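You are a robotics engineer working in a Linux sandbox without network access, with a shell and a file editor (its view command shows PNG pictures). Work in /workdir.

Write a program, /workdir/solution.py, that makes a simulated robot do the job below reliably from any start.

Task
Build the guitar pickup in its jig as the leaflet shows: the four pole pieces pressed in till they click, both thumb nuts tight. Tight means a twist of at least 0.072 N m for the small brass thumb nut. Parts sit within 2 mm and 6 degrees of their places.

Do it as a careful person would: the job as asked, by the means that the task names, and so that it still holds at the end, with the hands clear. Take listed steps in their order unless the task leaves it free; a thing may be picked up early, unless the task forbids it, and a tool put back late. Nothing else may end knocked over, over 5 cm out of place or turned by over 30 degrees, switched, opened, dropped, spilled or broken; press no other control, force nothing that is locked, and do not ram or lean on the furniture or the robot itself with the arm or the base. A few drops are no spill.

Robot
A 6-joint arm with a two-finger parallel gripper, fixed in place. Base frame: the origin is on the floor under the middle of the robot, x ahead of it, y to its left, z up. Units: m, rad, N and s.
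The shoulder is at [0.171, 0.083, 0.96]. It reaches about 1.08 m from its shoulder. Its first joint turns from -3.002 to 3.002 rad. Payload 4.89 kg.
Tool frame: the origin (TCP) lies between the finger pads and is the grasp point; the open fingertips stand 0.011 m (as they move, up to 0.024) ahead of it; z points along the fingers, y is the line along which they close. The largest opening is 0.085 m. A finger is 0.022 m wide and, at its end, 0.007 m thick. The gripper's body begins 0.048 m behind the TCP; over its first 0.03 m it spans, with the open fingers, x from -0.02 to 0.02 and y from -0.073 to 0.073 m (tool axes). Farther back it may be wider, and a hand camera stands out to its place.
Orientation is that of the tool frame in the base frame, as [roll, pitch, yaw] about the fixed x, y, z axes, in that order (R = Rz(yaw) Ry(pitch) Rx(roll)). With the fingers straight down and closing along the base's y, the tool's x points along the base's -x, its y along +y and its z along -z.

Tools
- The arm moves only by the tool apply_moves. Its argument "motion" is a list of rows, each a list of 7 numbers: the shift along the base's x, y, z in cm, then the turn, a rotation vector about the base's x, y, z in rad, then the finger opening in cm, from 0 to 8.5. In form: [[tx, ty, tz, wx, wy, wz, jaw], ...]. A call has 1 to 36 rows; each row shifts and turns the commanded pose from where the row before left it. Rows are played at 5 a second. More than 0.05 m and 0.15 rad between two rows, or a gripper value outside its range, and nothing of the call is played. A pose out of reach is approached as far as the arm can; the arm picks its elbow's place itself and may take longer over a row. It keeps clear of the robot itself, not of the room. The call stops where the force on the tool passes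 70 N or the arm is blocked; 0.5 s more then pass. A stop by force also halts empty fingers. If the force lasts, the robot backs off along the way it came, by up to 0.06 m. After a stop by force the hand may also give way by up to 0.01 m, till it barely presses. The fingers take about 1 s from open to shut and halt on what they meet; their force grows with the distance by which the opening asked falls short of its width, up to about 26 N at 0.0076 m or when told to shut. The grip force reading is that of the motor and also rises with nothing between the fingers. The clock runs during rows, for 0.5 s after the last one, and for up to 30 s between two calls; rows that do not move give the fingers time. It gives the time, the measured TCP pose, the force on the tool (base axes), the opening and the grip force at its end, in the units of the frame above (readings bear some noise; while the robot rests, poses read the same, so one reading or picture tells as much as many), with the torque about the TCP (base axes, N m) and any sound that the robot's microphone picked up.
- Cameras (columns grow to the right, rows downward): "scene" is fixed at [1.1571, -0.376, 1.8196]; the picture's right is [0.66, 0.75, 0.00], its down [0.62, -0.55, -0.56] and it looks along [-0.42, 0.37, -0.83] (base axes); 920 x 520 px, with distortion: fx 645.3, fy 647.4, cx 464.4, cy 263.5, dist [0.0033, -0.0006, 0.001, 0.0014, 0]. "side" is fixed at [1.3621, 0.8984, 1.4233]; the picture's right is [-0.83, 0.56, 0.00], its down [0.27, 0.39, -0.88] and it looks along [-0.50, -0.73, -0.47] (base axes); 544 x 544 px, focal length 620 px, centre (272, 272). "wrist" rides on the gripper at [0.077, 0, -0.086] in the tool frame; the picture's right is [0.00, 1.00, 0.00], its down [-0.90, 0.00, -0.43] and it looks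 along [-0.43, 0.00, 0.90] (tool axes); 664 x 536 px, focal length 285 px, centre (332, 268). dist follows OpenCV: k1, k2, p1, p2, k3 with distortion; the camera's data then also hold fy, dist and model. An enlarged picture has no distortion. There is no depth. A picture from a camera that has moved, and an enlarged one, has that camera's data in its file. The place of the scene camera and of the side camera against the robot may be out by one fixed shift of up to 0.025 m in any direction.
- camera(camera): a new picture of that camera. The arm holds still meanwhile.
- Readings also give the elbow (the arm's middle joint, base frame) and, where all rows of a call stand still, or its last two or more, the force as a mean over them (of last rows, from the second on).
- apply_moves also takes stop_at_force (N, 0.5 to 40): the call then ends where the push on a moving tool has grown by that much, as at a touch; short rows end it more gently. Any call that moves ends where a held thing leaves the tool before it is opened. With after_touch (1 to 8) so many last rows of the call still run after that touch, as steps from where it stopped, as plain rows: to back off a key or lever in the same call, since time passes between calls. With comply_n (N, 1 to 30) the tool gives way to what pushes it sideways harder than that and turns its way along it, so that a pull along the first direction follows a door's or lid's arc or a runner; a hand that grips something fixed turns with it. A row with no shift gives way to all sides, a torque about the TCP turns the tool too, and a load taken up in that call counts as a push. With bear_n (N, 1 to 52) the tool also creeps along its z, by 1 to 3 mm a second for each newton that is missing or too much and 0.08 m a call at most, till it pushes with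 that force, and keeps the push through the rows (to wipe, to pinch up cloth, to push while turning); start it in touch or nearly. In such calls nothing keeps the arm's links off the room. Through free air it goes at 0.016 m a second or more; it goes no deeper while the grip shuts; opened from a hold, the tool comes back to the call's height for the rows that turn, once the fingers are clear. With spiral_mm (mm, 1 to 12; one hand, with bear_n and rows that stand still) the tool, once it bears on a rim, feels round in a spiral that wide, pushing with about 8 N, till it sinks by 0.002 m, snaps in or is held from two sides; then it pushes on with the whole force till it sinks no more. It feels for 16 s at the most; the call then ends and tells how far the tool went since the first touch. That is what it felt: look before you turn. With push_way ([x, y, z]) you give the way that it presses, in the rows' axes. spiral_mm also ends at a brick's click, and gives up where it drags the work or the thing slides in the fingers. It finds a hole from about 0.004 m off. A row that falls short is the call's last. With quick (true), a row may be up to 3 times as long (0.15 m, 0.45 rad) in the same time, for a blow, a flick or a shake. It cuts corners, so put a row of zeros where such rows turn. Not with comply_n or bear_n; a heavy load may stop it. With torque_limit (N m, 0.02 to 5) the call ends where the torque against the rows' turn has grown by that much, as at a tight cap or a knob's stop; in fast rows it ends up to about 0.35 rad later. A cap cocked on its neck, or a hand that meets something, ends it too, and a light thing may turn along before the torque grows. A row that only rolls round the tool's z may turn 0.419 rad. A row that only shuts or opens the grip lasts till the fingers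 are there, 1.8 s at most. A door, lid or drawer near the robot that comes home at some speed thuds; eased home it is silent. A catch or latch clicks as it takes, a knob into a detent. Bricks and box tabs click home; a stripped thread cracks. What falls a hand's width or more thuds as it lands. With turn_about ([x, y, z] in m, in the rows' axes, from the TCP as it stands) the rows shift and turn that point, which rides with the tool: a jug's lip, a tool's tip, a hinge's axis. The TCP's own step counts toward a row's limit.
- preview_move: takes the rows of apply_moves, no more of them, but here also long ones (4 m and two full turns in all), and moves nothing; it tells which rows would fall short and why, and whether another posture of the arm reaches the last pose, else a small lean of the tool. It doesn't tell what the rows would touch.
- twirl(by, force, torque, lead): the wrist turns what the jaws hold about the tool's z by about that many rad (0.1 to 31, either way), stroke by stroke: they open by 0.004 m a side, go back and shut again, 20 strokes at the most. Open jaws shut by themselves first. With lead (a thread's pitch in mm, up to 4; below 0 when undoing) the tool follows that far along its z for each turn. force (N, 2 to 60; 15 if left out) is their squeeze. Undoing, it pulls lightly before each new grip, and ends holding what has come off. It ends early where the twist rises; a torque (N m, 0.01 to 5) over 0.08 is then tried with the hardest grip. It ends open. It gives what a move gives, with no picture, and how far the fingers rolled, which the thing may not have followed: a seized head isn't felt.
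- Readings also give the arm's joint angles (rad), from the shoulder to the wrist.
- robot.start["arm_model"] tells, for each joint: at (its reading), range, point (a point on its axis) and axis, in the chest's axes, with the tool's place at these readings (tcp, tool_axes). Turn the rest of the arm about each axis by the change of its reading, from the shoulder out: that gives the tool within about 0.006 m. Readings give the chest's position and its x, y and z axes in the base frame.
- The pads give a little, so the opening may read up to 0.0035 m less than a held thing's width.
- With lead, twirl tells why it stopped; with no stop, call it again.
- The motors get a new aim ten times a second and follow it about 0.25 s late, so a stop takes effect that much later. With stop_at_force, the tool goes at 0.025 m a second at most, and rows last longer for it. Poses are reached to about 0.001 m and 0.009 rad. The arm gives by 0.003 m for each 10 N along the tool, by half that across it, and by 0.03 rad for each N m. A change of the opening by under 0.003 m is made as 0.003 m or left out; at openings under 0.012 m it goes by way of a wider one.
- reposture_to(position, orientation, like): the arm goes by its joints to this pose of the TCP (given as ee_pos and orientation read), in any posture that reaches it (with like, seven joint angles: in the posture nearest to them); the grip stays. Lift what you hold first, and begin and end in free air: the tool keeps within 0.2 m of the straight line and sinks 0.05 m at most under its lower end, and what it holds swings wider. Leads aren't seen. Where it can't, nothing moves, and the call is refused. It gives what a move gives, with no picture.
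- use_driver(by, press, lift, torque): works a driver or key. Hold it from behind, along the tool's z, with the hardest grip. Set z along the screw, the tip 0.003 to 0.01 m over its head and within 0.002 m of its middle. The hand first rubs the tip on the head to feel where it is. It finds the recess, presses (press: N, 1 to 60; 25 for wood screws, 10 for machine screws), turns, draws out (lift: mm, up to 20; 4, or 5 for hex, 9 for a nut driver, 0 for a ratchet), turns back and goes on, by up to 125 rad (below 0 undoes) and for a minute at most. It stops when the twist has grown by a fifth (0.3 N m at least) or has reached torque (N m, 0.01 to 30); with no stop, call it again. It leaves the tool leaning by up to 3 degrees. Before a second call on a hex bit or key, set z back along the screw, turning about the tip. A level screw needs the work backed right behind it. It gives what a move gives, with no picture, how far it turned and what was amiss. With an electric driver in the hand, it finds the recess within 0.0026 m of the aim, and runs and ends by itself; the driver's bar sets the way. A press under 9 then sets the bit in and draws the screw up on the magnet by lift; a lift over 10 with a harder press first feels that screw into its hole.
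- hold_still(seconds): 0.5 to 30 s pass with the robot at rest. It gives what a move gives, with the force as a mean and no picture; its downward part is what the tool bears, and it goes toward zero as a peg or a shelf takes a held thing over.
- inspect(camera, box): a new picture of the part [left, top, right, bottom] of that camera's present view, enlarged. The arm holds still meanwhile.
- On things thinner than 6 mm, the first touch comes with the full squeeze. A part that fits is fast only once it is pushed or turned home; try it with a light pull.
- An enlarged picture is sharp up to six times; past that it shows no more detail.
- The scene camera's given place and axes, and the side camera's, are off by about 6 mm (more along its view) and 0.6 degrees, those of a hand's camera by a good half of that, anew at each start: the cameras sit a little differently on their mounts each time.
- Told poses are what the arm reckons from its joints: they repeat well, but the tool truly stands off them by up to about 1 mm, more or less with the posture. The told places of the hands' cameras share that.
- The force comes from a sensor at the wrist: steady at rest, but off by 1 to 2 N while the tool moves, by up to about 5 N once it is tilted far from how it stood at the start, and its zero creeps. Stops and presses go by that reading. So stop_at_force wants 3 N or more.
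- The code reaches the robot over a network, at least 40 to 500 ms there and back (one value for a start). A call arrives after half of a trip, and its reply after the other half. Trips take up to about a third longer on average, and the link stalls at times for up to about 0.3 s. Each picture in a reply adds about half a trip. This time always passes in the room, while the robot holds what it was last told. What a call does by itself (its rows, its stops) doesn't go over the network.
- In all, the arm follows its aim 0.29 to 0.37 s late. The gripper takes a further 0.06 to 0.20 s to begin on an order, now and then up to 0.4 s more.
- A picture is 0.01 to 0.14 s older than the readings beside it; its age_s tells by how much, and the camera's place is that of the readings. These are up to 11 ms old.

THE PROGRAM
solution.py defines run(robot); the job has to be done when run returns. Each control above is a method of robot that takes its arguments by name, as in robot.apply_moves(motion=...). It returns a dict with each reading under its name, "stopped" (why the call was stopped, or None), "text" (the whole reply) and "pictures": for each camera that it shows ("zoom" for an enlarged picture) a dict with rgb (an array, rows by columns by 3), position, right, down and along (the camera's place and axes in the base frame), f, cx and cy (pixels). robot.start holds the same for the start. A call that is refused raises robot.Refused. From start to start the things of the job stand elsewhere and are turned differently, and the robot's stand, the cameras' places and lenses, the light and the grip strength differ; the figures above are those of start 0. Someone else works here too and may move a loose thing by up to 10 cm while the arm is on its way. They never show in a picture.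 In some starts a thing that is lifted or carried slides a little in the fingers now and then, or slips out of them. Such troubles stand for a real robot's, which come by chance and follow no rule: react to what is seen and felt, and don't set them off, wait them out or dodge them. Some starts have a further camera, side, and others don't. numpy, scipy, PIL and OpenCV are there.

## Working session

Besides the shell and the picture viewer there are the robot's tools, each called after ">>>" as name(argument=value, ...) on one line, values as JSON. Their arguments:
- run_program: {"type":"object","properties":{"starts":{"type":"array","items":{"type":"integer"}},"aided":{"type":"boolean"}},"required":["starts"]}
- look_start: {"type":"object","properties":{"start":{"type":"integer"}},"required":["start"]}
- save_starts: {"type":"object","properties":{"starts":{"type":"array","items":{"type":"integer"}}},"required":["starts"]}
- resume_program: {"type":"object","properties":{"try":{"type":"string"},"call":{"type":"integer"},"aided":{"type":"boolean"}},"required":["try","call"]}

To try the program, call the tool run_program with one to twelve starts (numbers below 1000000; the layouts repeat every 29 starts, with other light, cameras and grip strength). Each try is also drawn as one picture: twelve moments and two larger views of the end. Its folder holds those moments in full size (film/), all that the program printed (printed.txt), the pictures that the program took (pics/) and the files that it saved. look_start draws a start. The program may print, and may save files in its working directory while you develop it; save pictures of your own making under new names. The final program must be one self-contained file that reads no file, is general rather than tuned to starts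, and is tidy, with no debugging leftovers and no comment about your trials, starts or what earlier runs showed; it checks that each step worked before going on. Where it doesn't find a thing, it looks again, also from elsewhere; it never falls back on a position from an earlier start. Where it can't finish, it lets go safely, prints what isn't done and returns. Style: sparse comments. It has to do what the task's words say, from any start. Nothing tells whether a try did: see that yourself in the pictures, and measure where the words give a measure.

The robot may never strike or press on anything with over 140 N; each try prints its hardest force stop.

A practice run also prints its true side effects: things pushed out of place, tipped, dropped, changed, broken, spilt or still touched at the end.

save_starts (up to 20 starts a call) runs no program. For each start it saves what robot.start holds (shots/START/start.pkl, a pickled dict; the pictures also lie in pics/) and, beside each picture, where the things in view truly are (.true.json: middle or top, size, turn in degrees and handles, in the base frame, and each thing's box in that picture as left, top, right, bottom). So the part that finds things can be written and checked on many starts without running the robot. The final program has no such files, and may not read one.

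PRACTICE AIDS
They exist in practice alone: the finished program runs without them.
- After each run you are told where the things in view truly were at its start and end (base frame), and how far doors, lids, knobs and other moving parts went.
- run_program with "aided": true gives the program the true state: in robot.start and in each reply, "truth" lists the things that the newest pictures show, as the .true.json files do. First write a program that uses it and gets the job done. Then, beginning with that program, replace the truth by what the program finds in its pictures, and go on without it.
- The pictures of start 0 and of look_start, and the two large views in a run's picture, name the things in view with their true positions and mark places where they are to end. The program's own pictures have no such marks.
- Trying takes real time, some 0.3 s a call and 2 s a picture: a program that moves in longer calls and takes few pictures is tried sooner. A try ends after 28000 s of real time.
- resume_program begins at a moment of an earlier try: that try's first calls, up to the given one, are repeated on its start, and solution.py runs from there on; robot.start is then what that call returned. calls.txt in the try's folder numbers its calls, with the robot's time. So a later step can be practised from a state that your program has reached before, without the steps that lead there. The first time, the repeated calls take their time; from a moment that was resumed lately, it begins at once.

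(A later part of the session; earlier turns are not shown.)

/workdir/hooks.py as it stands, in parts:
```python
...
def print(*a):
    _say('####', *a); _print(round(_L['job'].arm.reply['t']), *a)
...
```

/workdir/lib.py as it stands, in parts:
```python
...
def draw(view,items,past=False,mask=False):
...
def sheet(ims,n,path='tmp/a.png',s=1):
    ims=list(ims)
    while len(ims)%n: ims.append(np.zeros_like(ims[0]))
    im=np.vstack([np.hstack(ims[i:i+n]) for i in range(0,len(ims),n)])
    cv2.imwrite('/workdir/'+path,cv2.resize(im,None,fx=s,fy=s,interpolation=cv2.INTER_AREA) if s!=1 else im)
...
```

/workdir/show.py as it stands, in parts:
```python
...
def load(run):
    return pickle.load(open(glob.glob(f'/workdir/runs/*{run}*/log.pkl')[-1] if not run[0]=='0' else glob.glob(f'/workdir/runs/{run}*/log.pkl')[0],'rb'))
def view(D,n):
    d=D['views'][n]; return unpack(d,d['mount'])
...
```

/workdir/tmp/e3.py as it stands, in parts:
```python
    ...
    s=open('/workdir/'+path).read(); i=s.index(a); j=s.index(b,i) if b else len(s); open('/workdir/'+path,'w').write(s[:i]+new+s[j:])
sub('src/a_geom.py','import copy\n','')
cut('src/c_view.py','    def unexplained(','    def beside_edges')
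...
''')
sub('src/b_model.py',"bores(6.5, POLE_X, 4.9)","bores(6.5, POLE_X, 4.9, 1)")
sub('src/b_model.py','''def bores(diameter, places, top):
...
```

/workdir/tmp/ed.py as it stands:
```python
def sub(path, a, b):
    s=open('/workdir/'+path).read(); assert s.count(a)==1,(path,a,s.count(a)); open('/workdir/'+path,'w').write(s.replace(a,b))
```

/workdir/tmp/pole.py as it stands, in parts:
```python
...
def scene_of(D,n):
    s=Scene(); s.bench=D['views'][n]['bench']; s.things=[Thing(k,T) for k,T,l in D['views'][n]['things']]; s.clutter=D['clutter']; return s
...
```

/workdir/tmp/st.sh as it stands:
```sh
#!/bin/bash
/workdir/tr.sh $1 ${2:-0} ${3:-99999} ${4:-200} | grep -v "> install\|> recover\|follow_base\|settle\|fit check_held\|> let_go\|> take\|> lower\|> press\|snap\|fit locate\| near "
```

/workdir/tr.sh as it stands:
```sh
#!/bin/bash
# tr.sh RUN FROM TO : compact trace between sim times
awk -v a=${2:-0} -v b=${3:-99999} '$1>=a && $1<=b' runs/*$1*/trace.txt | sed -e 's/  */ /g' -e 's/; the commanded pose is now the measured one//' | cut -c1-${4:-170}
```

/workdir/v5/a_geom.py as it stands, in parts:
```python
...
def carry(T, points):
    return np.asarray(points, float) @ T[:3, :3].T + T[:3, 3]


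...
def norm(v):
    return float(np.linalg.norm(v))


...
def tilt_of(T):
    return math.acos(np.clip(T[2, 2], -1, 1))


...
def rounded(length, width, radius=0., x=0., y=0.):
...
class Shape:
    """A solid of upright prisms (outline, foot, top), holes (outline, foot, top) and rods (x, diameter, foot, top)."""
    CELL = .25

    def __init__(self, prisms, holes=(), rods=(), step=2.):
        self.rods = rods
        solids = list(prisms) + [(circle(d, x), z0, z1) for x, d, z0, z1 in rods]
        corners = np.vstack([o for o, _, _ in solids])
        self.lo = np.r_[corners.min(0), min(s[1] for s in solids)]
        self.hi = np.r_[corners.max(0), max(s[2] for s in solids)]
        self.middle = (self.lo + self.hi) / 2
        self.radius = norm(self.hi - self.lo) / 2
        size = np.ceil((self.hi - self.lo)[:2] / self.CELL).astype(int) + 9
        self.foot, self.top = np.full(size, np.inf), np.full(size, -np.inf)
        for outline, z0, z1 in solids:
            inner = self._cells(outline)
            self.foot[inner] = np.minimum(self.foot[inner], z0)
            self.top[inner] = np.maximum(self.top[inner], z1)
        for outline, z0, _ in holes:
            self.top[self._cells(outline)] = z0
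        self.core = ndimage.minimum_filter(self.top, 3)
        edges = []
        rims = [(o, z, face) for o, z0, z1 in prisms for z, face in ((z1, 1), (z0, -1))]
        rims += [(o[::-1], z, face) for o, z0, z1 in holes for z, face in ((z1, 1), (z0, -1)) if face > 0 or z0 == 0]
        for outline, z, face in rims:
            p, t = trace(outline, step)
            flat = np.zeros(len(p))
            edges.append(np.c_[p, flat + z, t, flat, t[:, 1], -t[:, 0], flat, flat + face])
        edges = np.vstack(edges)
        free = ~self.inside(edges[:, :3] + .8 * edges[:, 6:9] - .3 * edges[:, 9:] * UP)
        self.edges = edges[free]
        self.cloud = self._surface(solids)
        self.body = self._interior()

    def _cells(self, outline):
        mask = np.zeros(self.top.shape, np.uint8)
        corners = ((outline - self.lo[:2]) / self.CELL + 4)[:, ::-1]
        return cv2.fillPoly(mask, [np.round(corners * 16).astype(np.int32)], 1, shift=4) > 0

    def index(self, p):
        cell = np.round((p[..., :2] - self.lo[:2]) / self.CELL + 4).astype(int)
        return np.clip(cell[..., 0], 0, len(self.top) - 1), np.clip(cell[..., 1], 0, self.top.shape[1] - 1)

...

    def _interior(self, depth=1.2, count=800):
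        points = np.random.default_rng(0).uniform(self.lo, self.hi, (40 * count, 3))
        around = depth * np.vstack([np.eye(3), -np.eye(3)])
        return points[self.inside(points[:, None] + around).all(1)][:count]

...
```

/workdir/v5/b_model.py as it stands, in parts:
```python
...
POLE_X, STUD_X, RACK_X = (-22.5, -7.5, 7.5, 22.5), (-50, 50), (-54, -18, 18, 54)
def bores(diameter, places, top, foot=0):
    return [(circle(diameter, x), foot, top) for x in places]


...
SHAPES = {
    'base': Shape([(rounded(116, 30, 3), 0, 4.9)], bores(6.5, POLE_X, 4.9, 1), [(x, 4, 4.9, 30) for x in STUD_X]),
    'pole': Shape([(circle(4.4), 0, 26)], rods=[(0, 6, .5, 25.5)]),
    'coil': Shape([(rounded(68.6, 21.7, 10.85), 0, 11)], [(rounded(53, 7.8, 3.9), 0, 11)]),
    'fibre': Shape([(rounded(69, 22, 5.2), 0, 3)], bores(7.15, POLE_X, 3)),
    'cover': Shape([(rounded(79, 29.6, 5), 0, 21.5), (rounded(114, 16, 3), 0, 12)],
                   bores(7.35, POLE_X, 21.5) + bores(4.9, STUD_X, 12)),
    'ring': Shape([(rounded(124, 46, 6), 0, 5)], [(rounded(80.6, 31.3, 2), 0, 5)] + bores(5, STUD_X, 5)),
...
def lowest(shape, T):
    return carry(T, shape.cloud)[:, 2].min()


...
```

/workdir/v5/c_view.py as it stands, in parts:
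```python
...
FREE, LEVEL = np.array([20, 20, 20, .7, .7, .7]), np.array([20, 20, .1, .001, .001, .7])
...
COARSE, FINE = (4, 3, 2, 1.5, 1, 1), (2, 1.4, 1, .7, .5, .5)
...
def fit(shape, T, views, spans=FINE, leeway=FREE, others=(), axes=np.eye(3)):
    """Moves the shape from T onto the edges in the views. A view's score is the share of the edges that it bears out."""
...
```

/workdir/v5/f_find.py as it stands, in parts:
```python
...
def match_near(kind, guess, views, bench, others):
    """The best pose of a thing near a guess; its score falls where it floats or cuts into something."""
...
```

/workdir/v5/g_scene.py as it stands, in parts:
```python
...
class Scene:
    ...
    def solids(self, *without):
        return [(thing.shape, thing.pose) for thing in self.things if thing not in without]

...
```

```bash
cd /workdir; tmp/st.sh 032_start348 540 900 230 | head -50; echo; tmp/st.sh 032_start352 615 1000 230 | head -50; cat show.py | head -30
```

```text
 544.5 v123 #### DROP cover True (893.6 94.7 931.7 y1.38 t0.76)
 550.2 v123 #### Trying again: dropped
 552.1 v123 > search_again cover [3]
 561.7 v127 seek cover 23s (953.1 80.8 882.0 y2.22 t3.14) s0.53 c0.32 | (953.1 80.8 882.0 y-0.92 t3.14) s0.53 c0.32 | (955.1 78.0 860.5 y2.22 t0.00) s0.45 c0.27
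 589.4 v129 seek cover 10s (952.6 80.6 882.1 y2.22 t3.14) s0.50 c0.24 | (952.6 80.6 882.1 y-0.93 t3.14) s0.51 c0.22 | (916.0 49.9 885.6 y-1.57 t1.78) s0.24 c0.49
 589.4 v129 locate 0 cover(953.1 80.8 882.0 y2.22 t3.14) TRUE [-0.1 -0.8 -0.3] t178:179
 606.9 v131 seek cover 18s (791.0 52.8 882.3 y-1.57 t1.61) s0.23 c0.56 | (791.5 54.6 869.2 y-1.57 t1.62) s0.21 c0.56 | (803.8 67.1 902.8 y1.57 t1.50) s0.20 c0.58
 606.9 v131 locate 0 cover(772.9 77.0 894.4 y1.61 t1.64) TRUE [169.4 3. -22.6] t178:94
 629.1 v133 seek cover 19s (737.8 47.2 888.6 y-1.51 t1.29) s0.21 c0.68 | (791.4 49.9 873.4 y-1.56 t1.62) s0.26 c0.52 | (825.1 52.3 895.6 y-1.61 t1.66) s0.22 c0.58
 629.1 v133 locate 0 cover(772.6 73.1 875.3 y1.58 t1.57) TRUE [169.6 6.8 -4.3] t178:90
 629.1 v133 > search_again cover
 662.3 v137 seek cover 76s (662.2 -52.4 880.0 y1.58 t1.40) s0.53 c0.82 | (663.8 -55.2 870.5 y1.58 t1.40) s0.51 c0.82 | (660.6 -93.6 891.1 y1.66 t1.42) s0.33 c0.82
 697.5 v139 seek cover 16s (662.4 -94.3 899.1 y1.59 t1.49) s0.35 c0.32 | (676.9 -80.6 858.1 y1.57 t0.33) s0.26 c0.43 | (693.3 -71.7 891.5 y-1.46 t1.39) s0.25 c0.43
 697.5 v139 locate 0 cover(662.2 -52.4 880.0 y1.58 t1.40) TRUE [280.2 132.4 -10.8] t178:80
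 718.0 v141 seek cover 19s (677.1 -81.9 857.1 y1.57 t0.33) s0.24 c0.47 | (684.1 -73.8 877.6 y-1.57 t2.81) s0.24 c0.47 | (693.4 -73.0 889.3 y-1.48 t1.37) s0.25 c0.46
 718.0 v141 locate 0 cover(663.8 -55.2 870.5 y1.58 t1.40) TRUE [278.6 135.2 -1.3] t178:80
 740.8 v143 seek cover 17s (722.7 -117.7 863.6 y1.58 t0.16) s0.29 c0.29 | (694.3 -106.0 894.1 y-1.45 t1.38) s0.25 c0.30 | (720.4 -115.9 882.6 y1.55 t2.97) s0.24 c0.29
 740.8 v143 locate 0 cover(660.6 -93.6 891.1 y1.66 t1.42) TRUE [281.8 173.6 -21.7] t178:81
 740.8 v143 > search_again cover
 772.2 v147 seek cover 75s (664.0 -85.1 883.2 y1.58 t1.51) s0.33 c0.86 | (655.9 -60.2 898.4 y1.69 t1.33) s0.36 c0.77 | (659.0 -106.1 886.1 y1.49 t1.33) s0.32 c0.81
 807.5 v149 seek cover 13s (747.8 -137.6 885.8 y1.48 t0.44) s0.31 c0.40 | (746.9 -133.9 900.6 y1.58 t2.98) s0.25 c0.40 | (694.1 -119.0 893.3 y-1.67 t1.38) s0.26 c0.34
 807.5 v149 locate 0 cover(664.0 -85.1 883.2 y1.58 t1.51) TRUE [278.2 165.1 -12.9] t178:86
 824.9 v151 seek cover 13s (664.8 -63.0 874.5 y-1.57 t1.64) s0.47 c0.40 | (663.7 -87.3 892.8 y1.61 t1.51) s0.45 c0.29 | (693.6 -86.0 894.0 y-1.45 t1.40) s0.27 c0.30
 824.9 v151 locate 0 cover(655.9 -60.2 898.4 y1.69 t1.33) TRUE [286.7 140.2 -30. ] t178:76
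 842.3 v153 seek cover 13s (666.0 -113.4 878.6 y-1.56 t1.59) s0.39 c0.47 | (665.7 -118.7 893.2 y-1.49 t1.42) s0.36 c0.48 | (724.5 -119.1 859.8 y1.56 t0.22) s0.28 c0.30
 842.3 v153 locate 0 cover(659.0 -106.1 886.1 y1.49 t1.33) TRUE [283.6 186.1 -17.7] t178:76
 842.3 v153 > search_again cover
 868.8 v157 seek cover 62s (952.3 80.7 883.2 y2.22 t3.08) s0.61 c0.36 | (1029.2 207.4 884.6 y-3.11 t1.57) s0.35 c0.66 | (953.2 80.9 882.0 y2.22 t3.14) s0.50 c0.36

 618.5 v110 #### DROP cover True (835.6 67.0 927.1 y1.59 t0.74)
 624.8 v110 #### Trying again: dropped
 626.9 v110 > search_again cover [3]
 638.5 v114 seek cover 25s (913.3 54.0 881.8 y1.20 t3.14) s0.67 c0.21 | (800.7 -43.7 891.9 y-1.49 t2.84) s0.21 c0.82 | (799.9 -49.9 871.5 y1.59 t0.08) s0.20 c0.77
 671.8 v116 seek cover 5s (913.0 54.2 881.8 y-1.93 t3.14) s0.60 c0.24 | (913.5 55.4 860.3 y1.21 t0.00) s0.37 c0.20 | (922.3 78.9 881.8 y1.21 t3.14) s0.29 c0.30
 671.8 v116 locate 0 cover(913.3 54.0 881.8 y1.20 t3.14) TRUE [-0.3 -0. -0. ] t179:179
 682.6 v118 seek cover 18s (777.6 31.6 888.1 y-1.57 t1.57) s0.41 c0.69 | (843.0 31.6 889.0 y1.55 t1.35) s0.48 c0.53 | (842.6 2.7 890.6 y1.56 t1.35) s0.45 c0.54
 682.6 v118 locate 1 cover(777.6 31.6 888.1 y-1.57 t1.57) TRUE [146.1 22.4 -17.1] t179:90
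 712.3 v122 seek cover 23s (721.0 3.8 891.1 y1.58 t1.56) s0.27 c0.64 | (721.6 9.3 881.8 y1.56 t1.55) s0.25 c0.66 | (721.8 51.5 876.6 y1.61 t1.67) s0.27 c0.59
 712.3 v122 locate 1 cover(780.5 26.6 896.2 y-1.61 t1.50) TRUE [143.2 27.4 -26. ] t179:85
 712.3 v122 > pick cover(780.5 26.6 896.2 y-1.61 t1.50) Grip(c2.8 [771.41 12.07 919.37] yaw1.55 lean0.58 shut21.5 wide28.5 spare10.8 bench0)
 743.7 v122 feel 0 short -0.19 at [772.3 1.2 935.1] F [-0.1 -0.2 -0.1] ()
 745.0 v123 fit pick cover (780.3 27.0 896.2 y-1.62 t1.50) d [-0.22 0.4 -0. -0. -0. -0.27] s [0.13]
 745.0 v123 #### Trying again: the cover has moved
 747.9 v123 > search_again cover [3]
 760.4 v127 seek cover 33s (720.8 87.2 869.9 y1.58 t1.48) s0.36 c0.54 | (718.8 91.3 887.9 y1.62 t1.51) s0.34 c0.56 | (718.7 63.0 879.9 y1.54 t1.58) s0.27 c0.52
 798.5 v129 seek cover 18s (666.6 59.7 893.2 y1.56 t1.83) s0.26 c0.63 | (687.5 59.9 889.7 y-1.57 t1.31) s0.23 c0.62 | (750.4 69.8 892.2 y1.68 t1.49) s0.21 c0.61
 798.5 v129 locate 0 cover(720.8 87.2 869.9 y1.58 t1.48) TRUE [181.5 -33.3 0.2] t179:84
 821.7 v131 seek cover 17s (766.6 110.4 890.2 y-1.50 t1.48) s0.25 c0.71 | (765.6 121.2 887.1 y-1.45 t1.59) s0.16 c0.73 | (675.4 67.5 894.4 y-1.57 t3.04) s0.19 c0.63
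 821.7 v131 locate 0 cover(718.8 91.3 887.9 y1.62 t1.51) TRUE [183.5 -37.4 -17.6] t179:86
 843.9 v133 seek cover 18s (747.4 74.7 896.3 y1.60 t1.48) s0.26 c0.68 | (774.1 53.6 886.8 y-1.58 t1.71) s0.28 c0.62 | (773.1 53.9 893.3 y-1.63 t1.71) s0.28 c0.61
 843.9 v133 locate 0 cover(718.7 63.0 879.9 y1.54 t1.58) TRUE [183.6 -8.8 -8.9] t179:90
 843.9 v133 > search_again cover
 878.4 v137 seek cover 71s (612.1 -46.1 880.8 y1.59 t1.40) s0.48 c0.80 | (611.3 -7.7 885.6 y1.61 t1.40) s0.50 c0.71 | (610.4 -13.1 891.5 y1.51 t1.40) s0.48 c0.71
 914.9 v139 seek cover 10s (612.6 -50.1 888.2 y1.61 t1.47) s0.47 c0.76 | (620.7 15.9 889.6 y1.48 t1.75) s0.45 c0.66 | (642.3 -77.4 887.4 y-1.47 t1.39) s0.29 c0.81
 914.9 v139 locate 1 cover(612.6 -50.1 888.2 y1.61 t1.47) TRUE [289.7 104.1 -18.2] t179:84
 939.1 v143 seek cover 10s (613.5 -75.3 885.1 y1.59 t1.49) s0.47 c0.79 | (620.9 12.5 889.8 y1.47 t1.75) s0.47 c0.65 | (612.8 -51.7 893.8 y1.55 t1.49) s0.35 c0.81
 939.1 v143 locate 1 cover(613.5 -75.3 885.1 y1.59 t1.49) TRUE [288.7 129.3 -15. ] t179:85
 939.1 v143 > pick cover(613.5 -75.3 885.1 y1.59 t1.49) Grip(c2.8 [622.1 -81.8 911.88] yaw1.58 lean0.26 shut21.5 wide28.5 spare10.8 bench0)
 956.6 v143 feel 0 short -0.14 at [620.7 -86. 930.1] F [ 0. -0.1 0.5] ()
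 957.9 v144 fit pick cover (613.6 -74.8 885.1 y1.60 t1.49) d [ 0.1 0.44 -0. -0. 0. 0.51] s [0.13]
 957.9 v144 #### Trying again: the cover has moved
 978.1 v148 > search_again cover
 990.1 v152 seek cover 62s (614.1 151.9 879.9 y1.55 t1.49) s0.63 c0.75 | (613.6 150.4 887.0 y1.53 t1.49) s0.60 c0.76 | (606.4 -62.1 896.7 y1.67 t1.33) s0.38 c0.77
import sys; from lib import *
def load(run):
    return pickle.load(open(glob.glob(f'/workdir/runs/*{run}*/log.pkl')[-1] if not run[0]=='0' else glob.glob(f'/workdir/runs/{run}*/log.pkl')[0],'rb'))
def view(D,n):
    d=D['views'][n]; return unpack(d,d['mount'])
def picture(D,n,plain=False):
    v=view(D,n); ev=[e for e in D['events'] if n in e[2] and e[4] is not None]
    im=draw(v,[] if plain else [(SHAPES[e[1]],e[4]) for e in ev[-6:]][::-1])
    cv2.putText(im,f'{n} '+' '.join(f'{e[0]}:{e[1]}' for e in ev[-2:]),(8,24),0,.8,(255,255,255),2); return im
if __name__=='__main__':
    D=load(sys.argv[1]); ns=sys.argv[2:]
    ims=[picture(D,int(n.rstrip('p')),n.endswith('p')) for n in ns]; k=len(ims)
    sheet(ims,min(k,4) if k not in (5,6) else 3,'tmp/a.png',1 if k<3 else .7 if k<7 else .6)
```

```bash
cd /workdir && python show.py 032_start348 123p 127p 128p 134p && cp tmp/a.png tmp/b.png && python show.py 032_start352 110p 114p 115p 117 && python -c "
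import cv2,numpy as np
a,b=cv2.imread('tmp/b.png'),cv2.imread('tmp/a.png'); cv2.imwrite('tmp/a.png',np.vstack([a,b]))"
```

```text
(no output)
```

View /workdir/tmp/a.png

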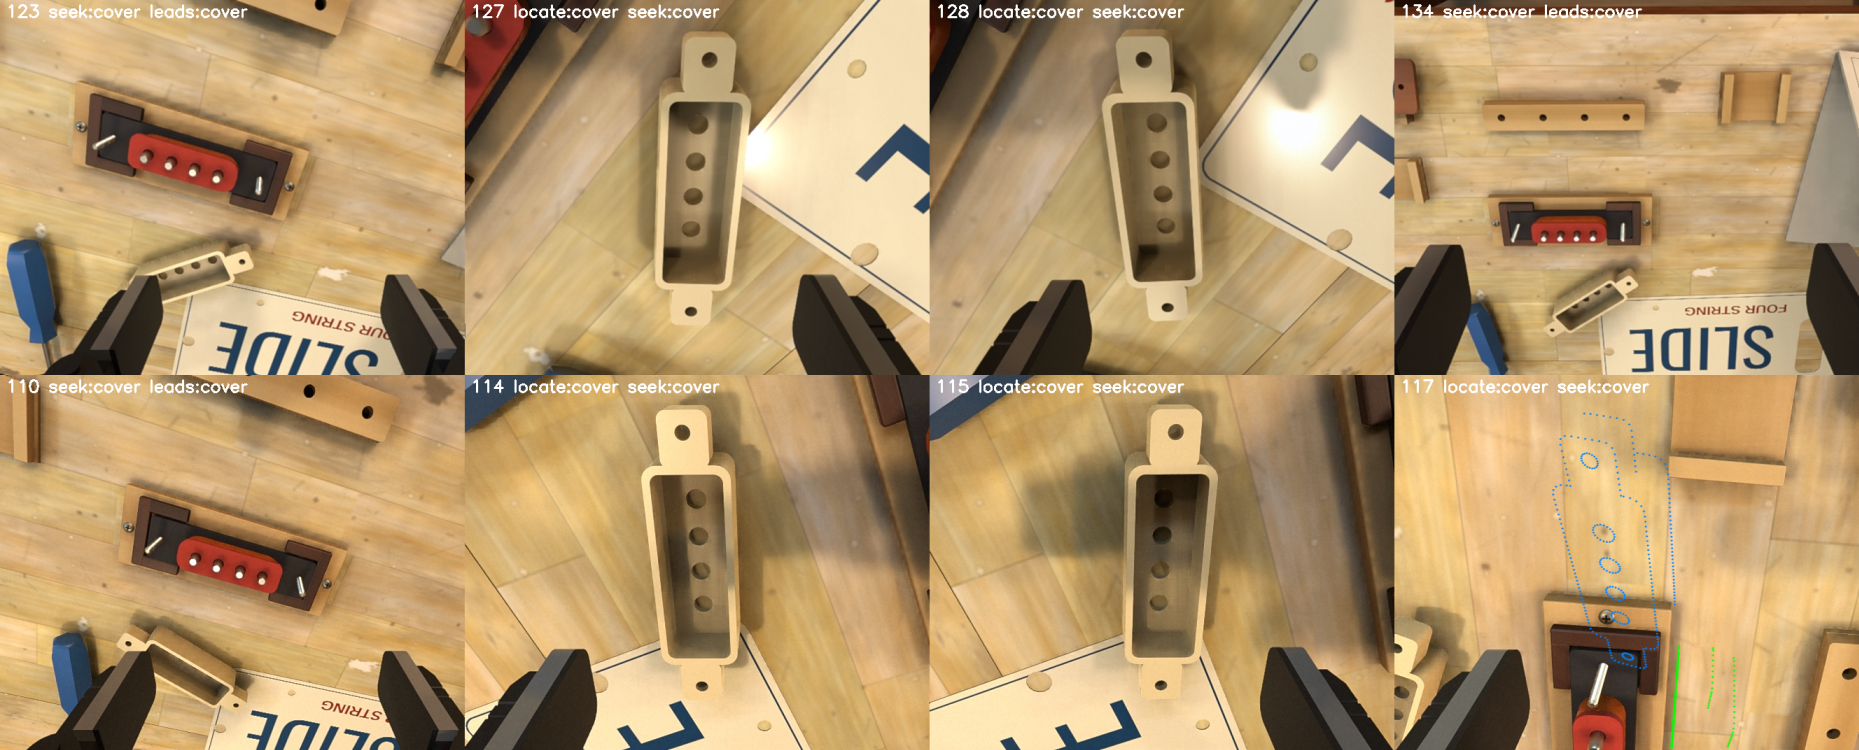

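```bash
cd /workdir && cat tmp/rj.py; sed -n 1,60p lib.py
```

```text
import sys,time; sys.path.insert(0,'/workdir/tmp')
from pole import *
class R:
    start=pickle.load(open('/workdir/shots/0/start.pkl','rb'))
def tiles_of(D):
    n=[k for k,v in enumerate(D['views']) if v['things'] and len(v['things'])>3][0]
    return [unpack(D['views'][k],D['views'][n]['mount']) for k in range(n-7,n-3)],n
def job_at(D,n):
    j=Job(R); V,n0=tiles_of(D); s0=scene_of(D,n0); j.scene=s=scene_of(D,n); j.jig=s.all('jig')[0]
    for t,(k,T,l) in zip(s.things,D['views'][n]['things']): t.loose=l
    s0.note_bare(Plan(V,s0.bench,*j.work_area())); s.plan,s.bare=s0.plan,s0.bare
    j.arm.mount=D['views'][n]['mount']; return j
def fg(g): 
    return 'none' if g is None else 'c%.1f h%d y%.2f l%.2f sp%.1f'%(g.cost,[i for H in HOLDS.values() for i,h in enumerate(H) if h is g.hold][0],yaw_and_lean(g.tool)[0],norm(yaw_and_lean(g.tool)[1]),g.spare)
def fp(T): return '(%.1f %.1f %.1f y%.2f t%.2f)' % (*T[:3, 3], yaw_of(T), tilt_of(T))
def mapof(j,extra=(),path='tmp/a.png'):
    s=j.scene; im=np.where(s.bare[...,None],(200,220,235),(90,90,90)).astype(np.uint8)
    im[s.plan.cells(s.clutter)]=(0,0,255); im[s.plan.cells(s.points())]=(160,60,0)
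    for P,c in extra: im[s.plan.cells(P)]=c
    cv2.imwrite('/workdir/'+path,cv2.resize(im.transpose(1,0,2),None,fx=2,fy=2,interpolation=0))
import glob,pickle
SRC=''.join(open(f).read() for f in sorted(glob.glob('/workdir/src/*.py')))
exec(compile(SRC,'/workdir/tmp/all.py','exec')); open('/workdir/tmp/all.py','w').write(SRC)
np.set_printoptions(precision=2,suppress=True,linewidth=170)
def logview(l,mount):
    C=np.eye(4); C[:3,:3]=Rotation.from_matrix(np.array([l['right'],l['down'],l['along']]).T).as_matrix(); C[:3,3]=l['position']*1000
    t=C@inv(MOUNT); r=pose(np.array(l['st']['ee_pos'])*1000,Rotation.from_euler('xyz',l['st']['orientation']).as_rotvec())
    d=difference(r,t)/2
    return View(l,turned(shifted(t,d[:3]),d[3:]*.6),l['st']['finger_gap']*1000,mount)
def draw(view,items,past=False,mask=False):
    im=np.ascontiguousarray(view.rgb[...,::-1]).copy()
    if mask:
        cv2.drawContours(im,cv2.findContours(1-view.free,cv2.RETR_LIST,cv2.CHAIN_APPROX_NONE)[0],-1,(255,255,0),1)
    for k,(s,T) in enumerate(items):
        p,t,n=visible_edges(s,T,view,[o for j,o in enumerate(items) if j!=k])
        if len(p):
            for u in view.project(carry(T,p)): cv2.circle(im,tuple(np.round(u*16).astype(int)),12,(0,255,0) if k%2==0 else (255,128,0),-1,cv2.LINE_AA,4)
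    return im
def sheet(ims,n,path='tmp/a.png',s=1):
    ims=list(ims)
    while len(ims)%n: ims.append(np.zeros_like(ims[0]))
    im=np.vstack([np.hstack(ims[i:i+n]) for i in range(0,len(ims),n)])
    cv2.imwrite('/workdir/'+path,cv2.resize(im,None,fx=s,fy=s,interpolation=cv2.INTER_AREA) if s!=1 else im)
KINDS={'studded base plate':'base','copper coil':'coil','red fibre plate':'fibre','cream pickup cover':'cover','wooden mounting ring':'ring','steel pole piece':'pole','small brass thumb nut':'nut'}
def pack(v): return dict(rgb=cv2.imencode('.png',v.rgb)[1],f=v.f,cx=v.centre[0]+.5,cy=v.centre[1]+.5,tool=v.tool,gap=v.gap)
def unpack(d,mount=MOUNT): return View({**d,'rgb':cv2.imdecode(d['rgb'],1)},d['tool'],d['gap'],mount)
class Spy:
    """wraps the robot: keeps newest truth"""
    def __init__(s,r): s.r=r; s.start=r.start; s.Refused=r.Refused; s.truth={}; s.last=[]
    def __getattr__(s,n):
        def f(**k):
            o=getattr(s.r,n)(**k)
            if o.get('truth'):
                s.last=[t for t in o['truth'] if t['name'] in KINDS]
                for t in s.last: s.truth[(t['name'],tuple(t['centre']))]=t
            return o
        return f
```

```bash
cd /workdir && python - <<'EOF'
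import sys; sys.path.insert(0,'tmp')
from ed import sub
p='src/a_geom.py'
sub(p,'''    """A solid of upright prisms (outline, foot, top), holes (outline, foot, top) and rods (x, diameter, foot, top)."""''',
'''    """A solid of upright prisms and holes (outline, foot, top), rods (x, diameter, foot, top) and hollows (outline, top)."""''')
sub(p,"def __init__(self, prisms, holes=(), rods=(), step=2.):","def __init__(self, prisms, holes=(), rods=(), hollows=(), step=2.):")
sub(p,"""        for outline, z0, _ in holes:
            self.top[self._cells(outline)] = z0
""","""        for outline, z0, _ in holes:
            self.top[self._cells(outline)] = z0
        for outline, z1 in hollows:
            self.foot[self._cells(outline)] = z1
""")
sub(p,"""        rims += [(o[::-1], z, face) for o, z0, z1 in holes for z, face in ((z1, 1), (z0, -1)) if face > 0 or z0 == 0]
""","""        rims += [(o[::-1], z1, 1) for o, _, z1 in holes] + [(o[::-1], 0, -1) for o, _ in hollows]
        rims += [(o[::-1], self.foot[self.index(o.mean(0))], -1) for o, z0, _ in holes if z0 == 0]
""")
EOF
cd tmp && cat > hollow.py <<'EOF'
from rj import *
def cover(L,W,r,top):
    return Shape([(rounded(79, 29.6, 5), 0, 21.5), (rounded(114, 16, 3), 0, 12)], bores(7.35, POLE_X, 21.5) + bores(4.9, STUD_X, 12), hollows=[(rounded(L,W,r),top)])
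cases=[]
for run,ns in (('032_start348',(127,128)),('032_start352',(114,115))):
    D=load(run); V=[view(D,n) for n in ns]; T=[e for e in D['events'] if e[0]=='seek' and e[2]==list(ns)][0][4]; cases.append((V,T))
def sc(*a):
    S=cover(*a); return np.mean([fit(S,T,V,FINE,LEVEL).score for V,T in cases])
x=[73,23.6,2.5,19.]
for it in range(2):
  for k,vals in enumerate((np.arange(71,75.1,.5),np.arange(22,25.6,.4),(1,2,2.5,3,4),np.arange(16,20.6,.5))):
    s=[sc(*(x[:k]+[v]+x[k+1:])) for v in vals]; x[k]=vals[int(np.argmax(s))]
    if it: print(k,np.array(vals),np.array(s))
print(x)
S=cover(*x); sheet([draw(v,[(S,fit(S,T,V,FINE,LEVEL).pose)]) for V,T in cases for v in V[:1]],2)
EOF
OMP_NUM_THREADS=1 python hollow.py
```

```text
0 [71.  71.5 72.  72.5 73.  73.5 74.  74.5 75. ] [0.58 0.58 0.59 0.61 0.62 0.6  0.58 0.57 0.57]
1 [22.  22.4 22.8 23.2 23.6 24.  24.4 24.8 25.2 25.6] [0.52 0.52 0.51 0.52 0.57 0.62 0.62 0.57 0.53 0.51]
2 [1.  2.  2.5 3.  4. ] [0.61 0.61 0.62 0.62 0.62]
3 [16.  16.5 17.  17.5 18.  18.5 19.  19.5 20.  20.5] [0.55 0.56 0.57 0.59 0.61 0.62 0.61 0.59 0.58 0.57]
[np.float64(73.0), np.float64(24.39999999999999), 3, np.float64(18.5)]
```

View /workdir/tmp/a.png

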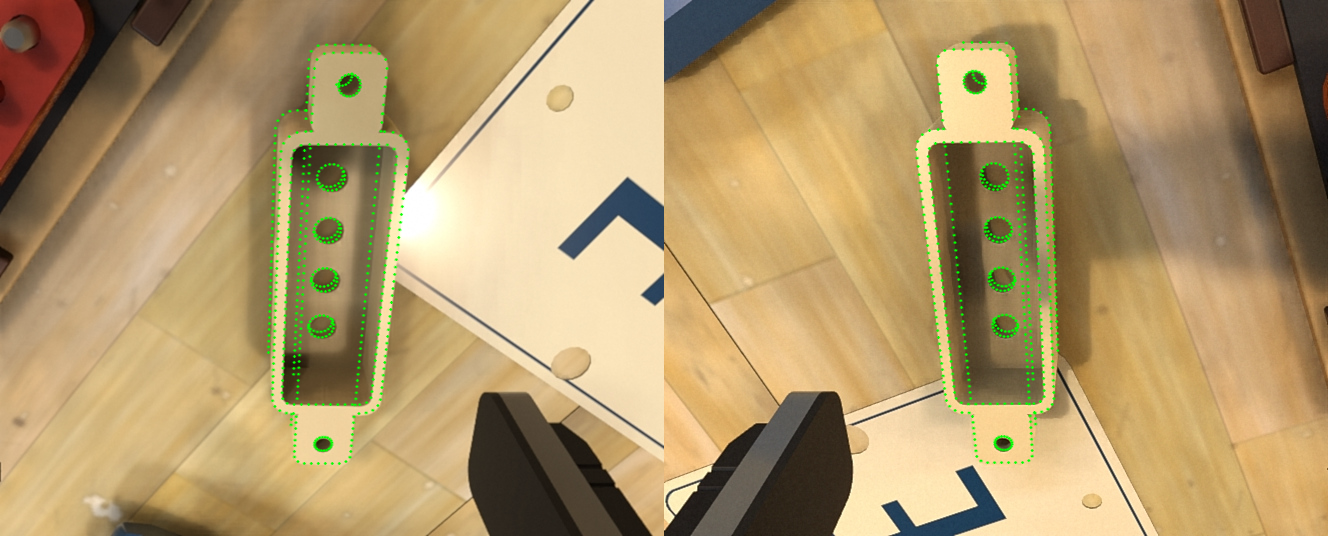

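```bash
cd /workdir && python - <<'EOF'
import sys; sys.path.insert(0,'tmp')
from ed import sub
p='src/a_geom.py'
sub(p,"""        self.edges = edges[free]
""","""        self.edges = edges[free & (edges[:, 2] > self.foot[self.index(edges[:, :3] - .8 * edges[:, 6:9])] - .1)]
""")
sub(p,"def _interior(self, depth=1.2, count=800):","def _interior(self, depth=1.1, count=800):")
p='src/b_model.py'
sub(p,"bores(7.35, POLE_X, 21.5) + bores(4.9, STUD_X, 12)),","bores(7.35, POLE_X, 21.5) + bores(4.9, STUD_X, 12), hollows=[(rounded(73, 24.2, 3), 18.5)]),")
EOF
cd tmp && cat > cov.py <<'EOF'
from rj import *
import glob
print({k:(len(s.edges),len(s.body)) for k,s in SHAPES.items()}, np.mean(abs(SHAPES['cover'].body[:,0])>39.5))
def truth(D,n):
    for k in range(n,max(n-30,0),-1):
        T=[t for t in D['views'][k]['truth'] or [] if 'cream' in t['name']]
        if T: return T[0]
for run in sys.argv[1:]:
  for d in sorted(glob.glob('/workdir/runs/%s*/log.pkl'%run)):
    D=pickle.load(open(d,'rb'))
    ev=[e for e in D['events'] if e[0]=='locate' and e[1]=='cover']
    for e in ev[:14]:
        n=e[2][0]; V=[view(D,k) for k in e[2]]; s=scene_of(D,n); s.things=[t for t in s.things if t.kind!='cover']
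        m=match_near('cover',e[4],V,s.bench,s.solids()); t=truth(D,n)
        err=norm(carry(m.pose,SHAPES['cover'].middle)-np.array(t['centre'])*1000) if t else -1
        print(d[14:26],n,'old %.2f new %.2f c%.2f'%(e[5],m.score,m.colour),'tilt %.2f'%tilt_of(m.pose),'err %.0f'%err,'low %.1f'%(lowest(SHAPES['cover'],m.pose)-s.bench), 'TRUE' if err<3 else '')
EOF
OMP_NUM_THREADS=1 python cov.py 032 027 > o1.txt & OMP_NUM_THREADS=1 python cov.py 025 028 >o2.txt; wait; cat o1.txt o2.txt
```

```text
{'base': (366, 800), 'pole': (40, 800), 'coil': (276, 800), 'fibre': (332, 800), 'cover': (625, 800), 'ring': (630, 800), 'nut': (126, 800), 'stud': (40, 800), 'jig': (842, 53), 'rack': (408, 800), 'rest': (412, 800)} 0.5325
032_start348 119 old 0.82 new 0.83 c0.83 tilt 0.00 err 1 low 0.0 TRUE
032_start348 127 old 0.50 new 0.62 c0.56 tilt 3.14 err 1 low 0.1 TRUE
032_start348 129 old 0.12 new 0.31 c0.69 tilt 1.53 err 175 low 1.1 
032_start348 131 old 0.31 new 0.19 c0.52 tilt 1.52 err 177 low 5.1 
032_start348 137 old 0.42 new 0.43 c0.29 tilt 1.50 err 310 low -5.4 
032_start348 139 old 0.42 new 0.37 c0.35 tilt 1.51 err 318 low 1.9 
032_start348 141 old 0.17 new 0.17 c0.26 tilt 1.57 err 330 low -0.0 
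032_start348 147 old 0.44 new 0.45 c0.28 tilt 1.50 err 330 low 0.3 
032_start348 149 old 0.34 new 0.35 c0.36 tilt 1.85 err 320 low 19.0 
032_start348 151 old 0.33 new 0.34 c0.36 tilt 1.46 err 347 low 5.2 
032_start348 157 old 0.12 new 0.16 c0.44 tilt 0.96 err 163 low -10.3 
032_start348 159 old 0.54 new 0.65 c0.56 tilt 3.14 err 1 low 0.1 TRUE
032_start348 161 old 0.13 new 0.13 c0.43 tilt 1.32 err 158 low 5.7 
032_start348 167 old 0.43 new 0.34 c0.31 tilt 1.49 err 344 low 12.8 
032_start350 129 old 0.79 new 0.79 c0.91 tilt 0.00 err 1 low 0.0 TRUE
032_start352 105 old 0.87 new 0.88 c0.82 tilt 0.00 err 0 low -0.1 TRUE
032_start352 114 old 0.60 new 0.80 c0.59 tilt 3.14 err 0 low 0.1 TRUE
032_start352 116 old 0.13 new 0.10 c0.41 tilt 3.14 err 150 low 0.0 
032_start352 120 old 0.34 new 0.35 c0.64 tilt 1.50 err 148 low -0.1 
032_start352 127 old 0.23 new 0.26 c0.52 tilt 1.48 err 187 low -0.9 
032_start352 129 old 0.16 new 0.16 c0.56 tilt 1.49 err 189 low 4.6 
032_start352 131 old 0.23 new 0.25 c0.54 tilt 1.46 err 187 low 0.2 
032_start352 137 old 0.31 new 0.39 c0.59 tilt 1.49 err 310 low -1.5 
032_start352 141 old 0.34 new 0.36 c0.70 tilt 1.49 err 308 low 6.5 
032_start352 152 old 0.34 new 0.35 c0.79 tilt 1.46 err 306 low 7.1 
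032_start352 156 old 0.35 new 0.36 c0.81 tilt 1.48 err 315 low 13.2 
032_start352 163 old 0.29 new 0.43 c0.69 tilt 1.48 err 304 low 1.5 
032_start352 173 old 0.47 new 0.41 c0.78 tilt 1.49 err 306 low -0.4 
032_start352 180 old 0.29 new 0.17 c0.80 tilt 1.57 err 299 low 8.5 
032_start353 130 old 0.83 new 0.83 c0.83 tilt 0.00 err 0 low -0.1 TRUE
032_start353 139 old 0.55 new 0.60 c0.81 tilt 1.57 err 0 low 0.0 TRUE
032_start353 143 old 0.56 new 0.60 c0.82 tilt 1.57 err 0 low 0.0 TRUE
032_start353 147 old 0.13 new 0.12 c0.62 tilt 0.00 err 9 low -0.0 
032_start355 109 old 0.86 new 0.87 c0.79 tilt 0.00 err 0 low 0.0 TRUE
032_start355 117 old 0.64 new 0.72 c0.88 tilt 1.57 err 1 low 0.0 TRUE
032_start355 121 old 0.64 new 0.72 c0.88 tilt 1.57 err 0 low 0.0 TRUE
032_start355 125 old 0.14 new 0.13 c0.58 tilt 0.00 err 8 low -0.0 
032_start356 112 old 0.83 new 0.82 c0.86 tilt 0.00 err 0 low -0.1 TRUE
032_start356 120 old 0.83 new 0.82 c0.85 tilt 0.00 err 0 low -0.1 TRUE
032_start356 124 old 0.82 new 0.82 c0.85 tilt 0.00 err 0 low -0.1 TRUE
032_start357 132 old 0.73 new 0.73 c0.79 tilt 0.00 err 1 low 0.1 TRUE
032_start360 147 old 0.89 new 0.89 c0.76 tilt 0.00 err 1 low 0.0 TRUE
032_start360 155 old 0.85 new 0.86 c0.87 tilt 0.00 err 1 low -0.0 TRUE
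032_start360 159 old 0.85 new 0.86 c0.86 tilt 0.00 err 1 low -0.0 TRUE
027_start190 98 old 0.84 new 0.85 c0.83 tilt 0.00 err 1 low -0.0 TRUE
027_start193 96 old 0.88 new 0.88 c0.86 tilt 0.00 err 1 low -0.1 TRUE
027_start194 33 old 0.86 new 0.86 c0.66 tilt 0.00 err 1 low 0.0 TRUE
027_start194 57 old 0.60 new 0.60 c0.46 tilt 0.00 err 1 low 0.0 TRUE
027_start194 69 old 0.75 new 0.74 c0.64 tilt 0.00 err 1 low 0.0 TRUE
027_start197 110 old 0.82 new 0.83 c0.79 tilt 0.00 err 1 low 0.0 TRUE
027_start199 92 old 0.90 new 0.90 c0.73 tilt 0.00 err 1 low 0.0 TRUE
027_start199 101 old 0.91 new 0.91 c0.86 tilt 0.00 err 0 low -0.0 TRUE
027_start199 105 old 0.91 new 0.91 c0.85 tilt 0.00 err 0 low -0.0 TRUE
{'base': (366, 800), 'pole': (40, 800), 'coil': (276, 800), 'fibre': (332, 800), 'cover': (625, 800), 'ring': (630, 800), 'nut': (126, 800), 'stud': (40, 800), 'jig': (842, 53), 'rack': (408, 800), 'rest': (412, 800)} 0.5325
025_start117 137 old 0.78 new 0.79 c0.90 tilt 0.00 err 1 low -0.1 TRUE
025_start119 154 old 0.88 new 0.88 c0.83 tilt 0.00 err 1 low -0.2 TRUE
025_start120 120 old 0.82 new 0.83 c0.80 tilt 0.00 err 1 low 0.0 TRUE
028_start300 102 old 0.83 new 0.82 c0.78 tilt 0.00 err 0 low -0.1 TRUE
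028_start301 92 old 0.82 new 0.82 c0.78 tilt 0.00 err 1 low 0.0 TRUE
028_start303 94 old 0.91 new 0.91 c0.89 tilt 0.00 err 1 low -0.0 TRUE
028_start309 108 old 0.82 new 0.83 c0.87 tilt 0.00 err 1 low 0.0 TRUE
028_start310 92 old 0.91 new 0.91 c0.77 tilt 0.00 err 1 low -0.0 TRUE
028_start313 92 old 0.78 new 0.79 c0.83 tilt 0.00 err 0 low -0.0 TRUE
028_start315 92 old 0.91 new 0.90 c0.78 tilt 0.00 err 0 low -0.1 TRUE
028_start316 92 old 0.83 new 0.84 c0.85 tilt 0.00 err 1 low -0.1 TRUE
028_start317 94 old 0.89 new 0.88 c0.85 tilt 0.00 err 1 low -0.0 TRUE
028_start318 88 old 0.81 new 0.79 c0.71 tilt 0.00 err 0 low 0.1 TRUE
```

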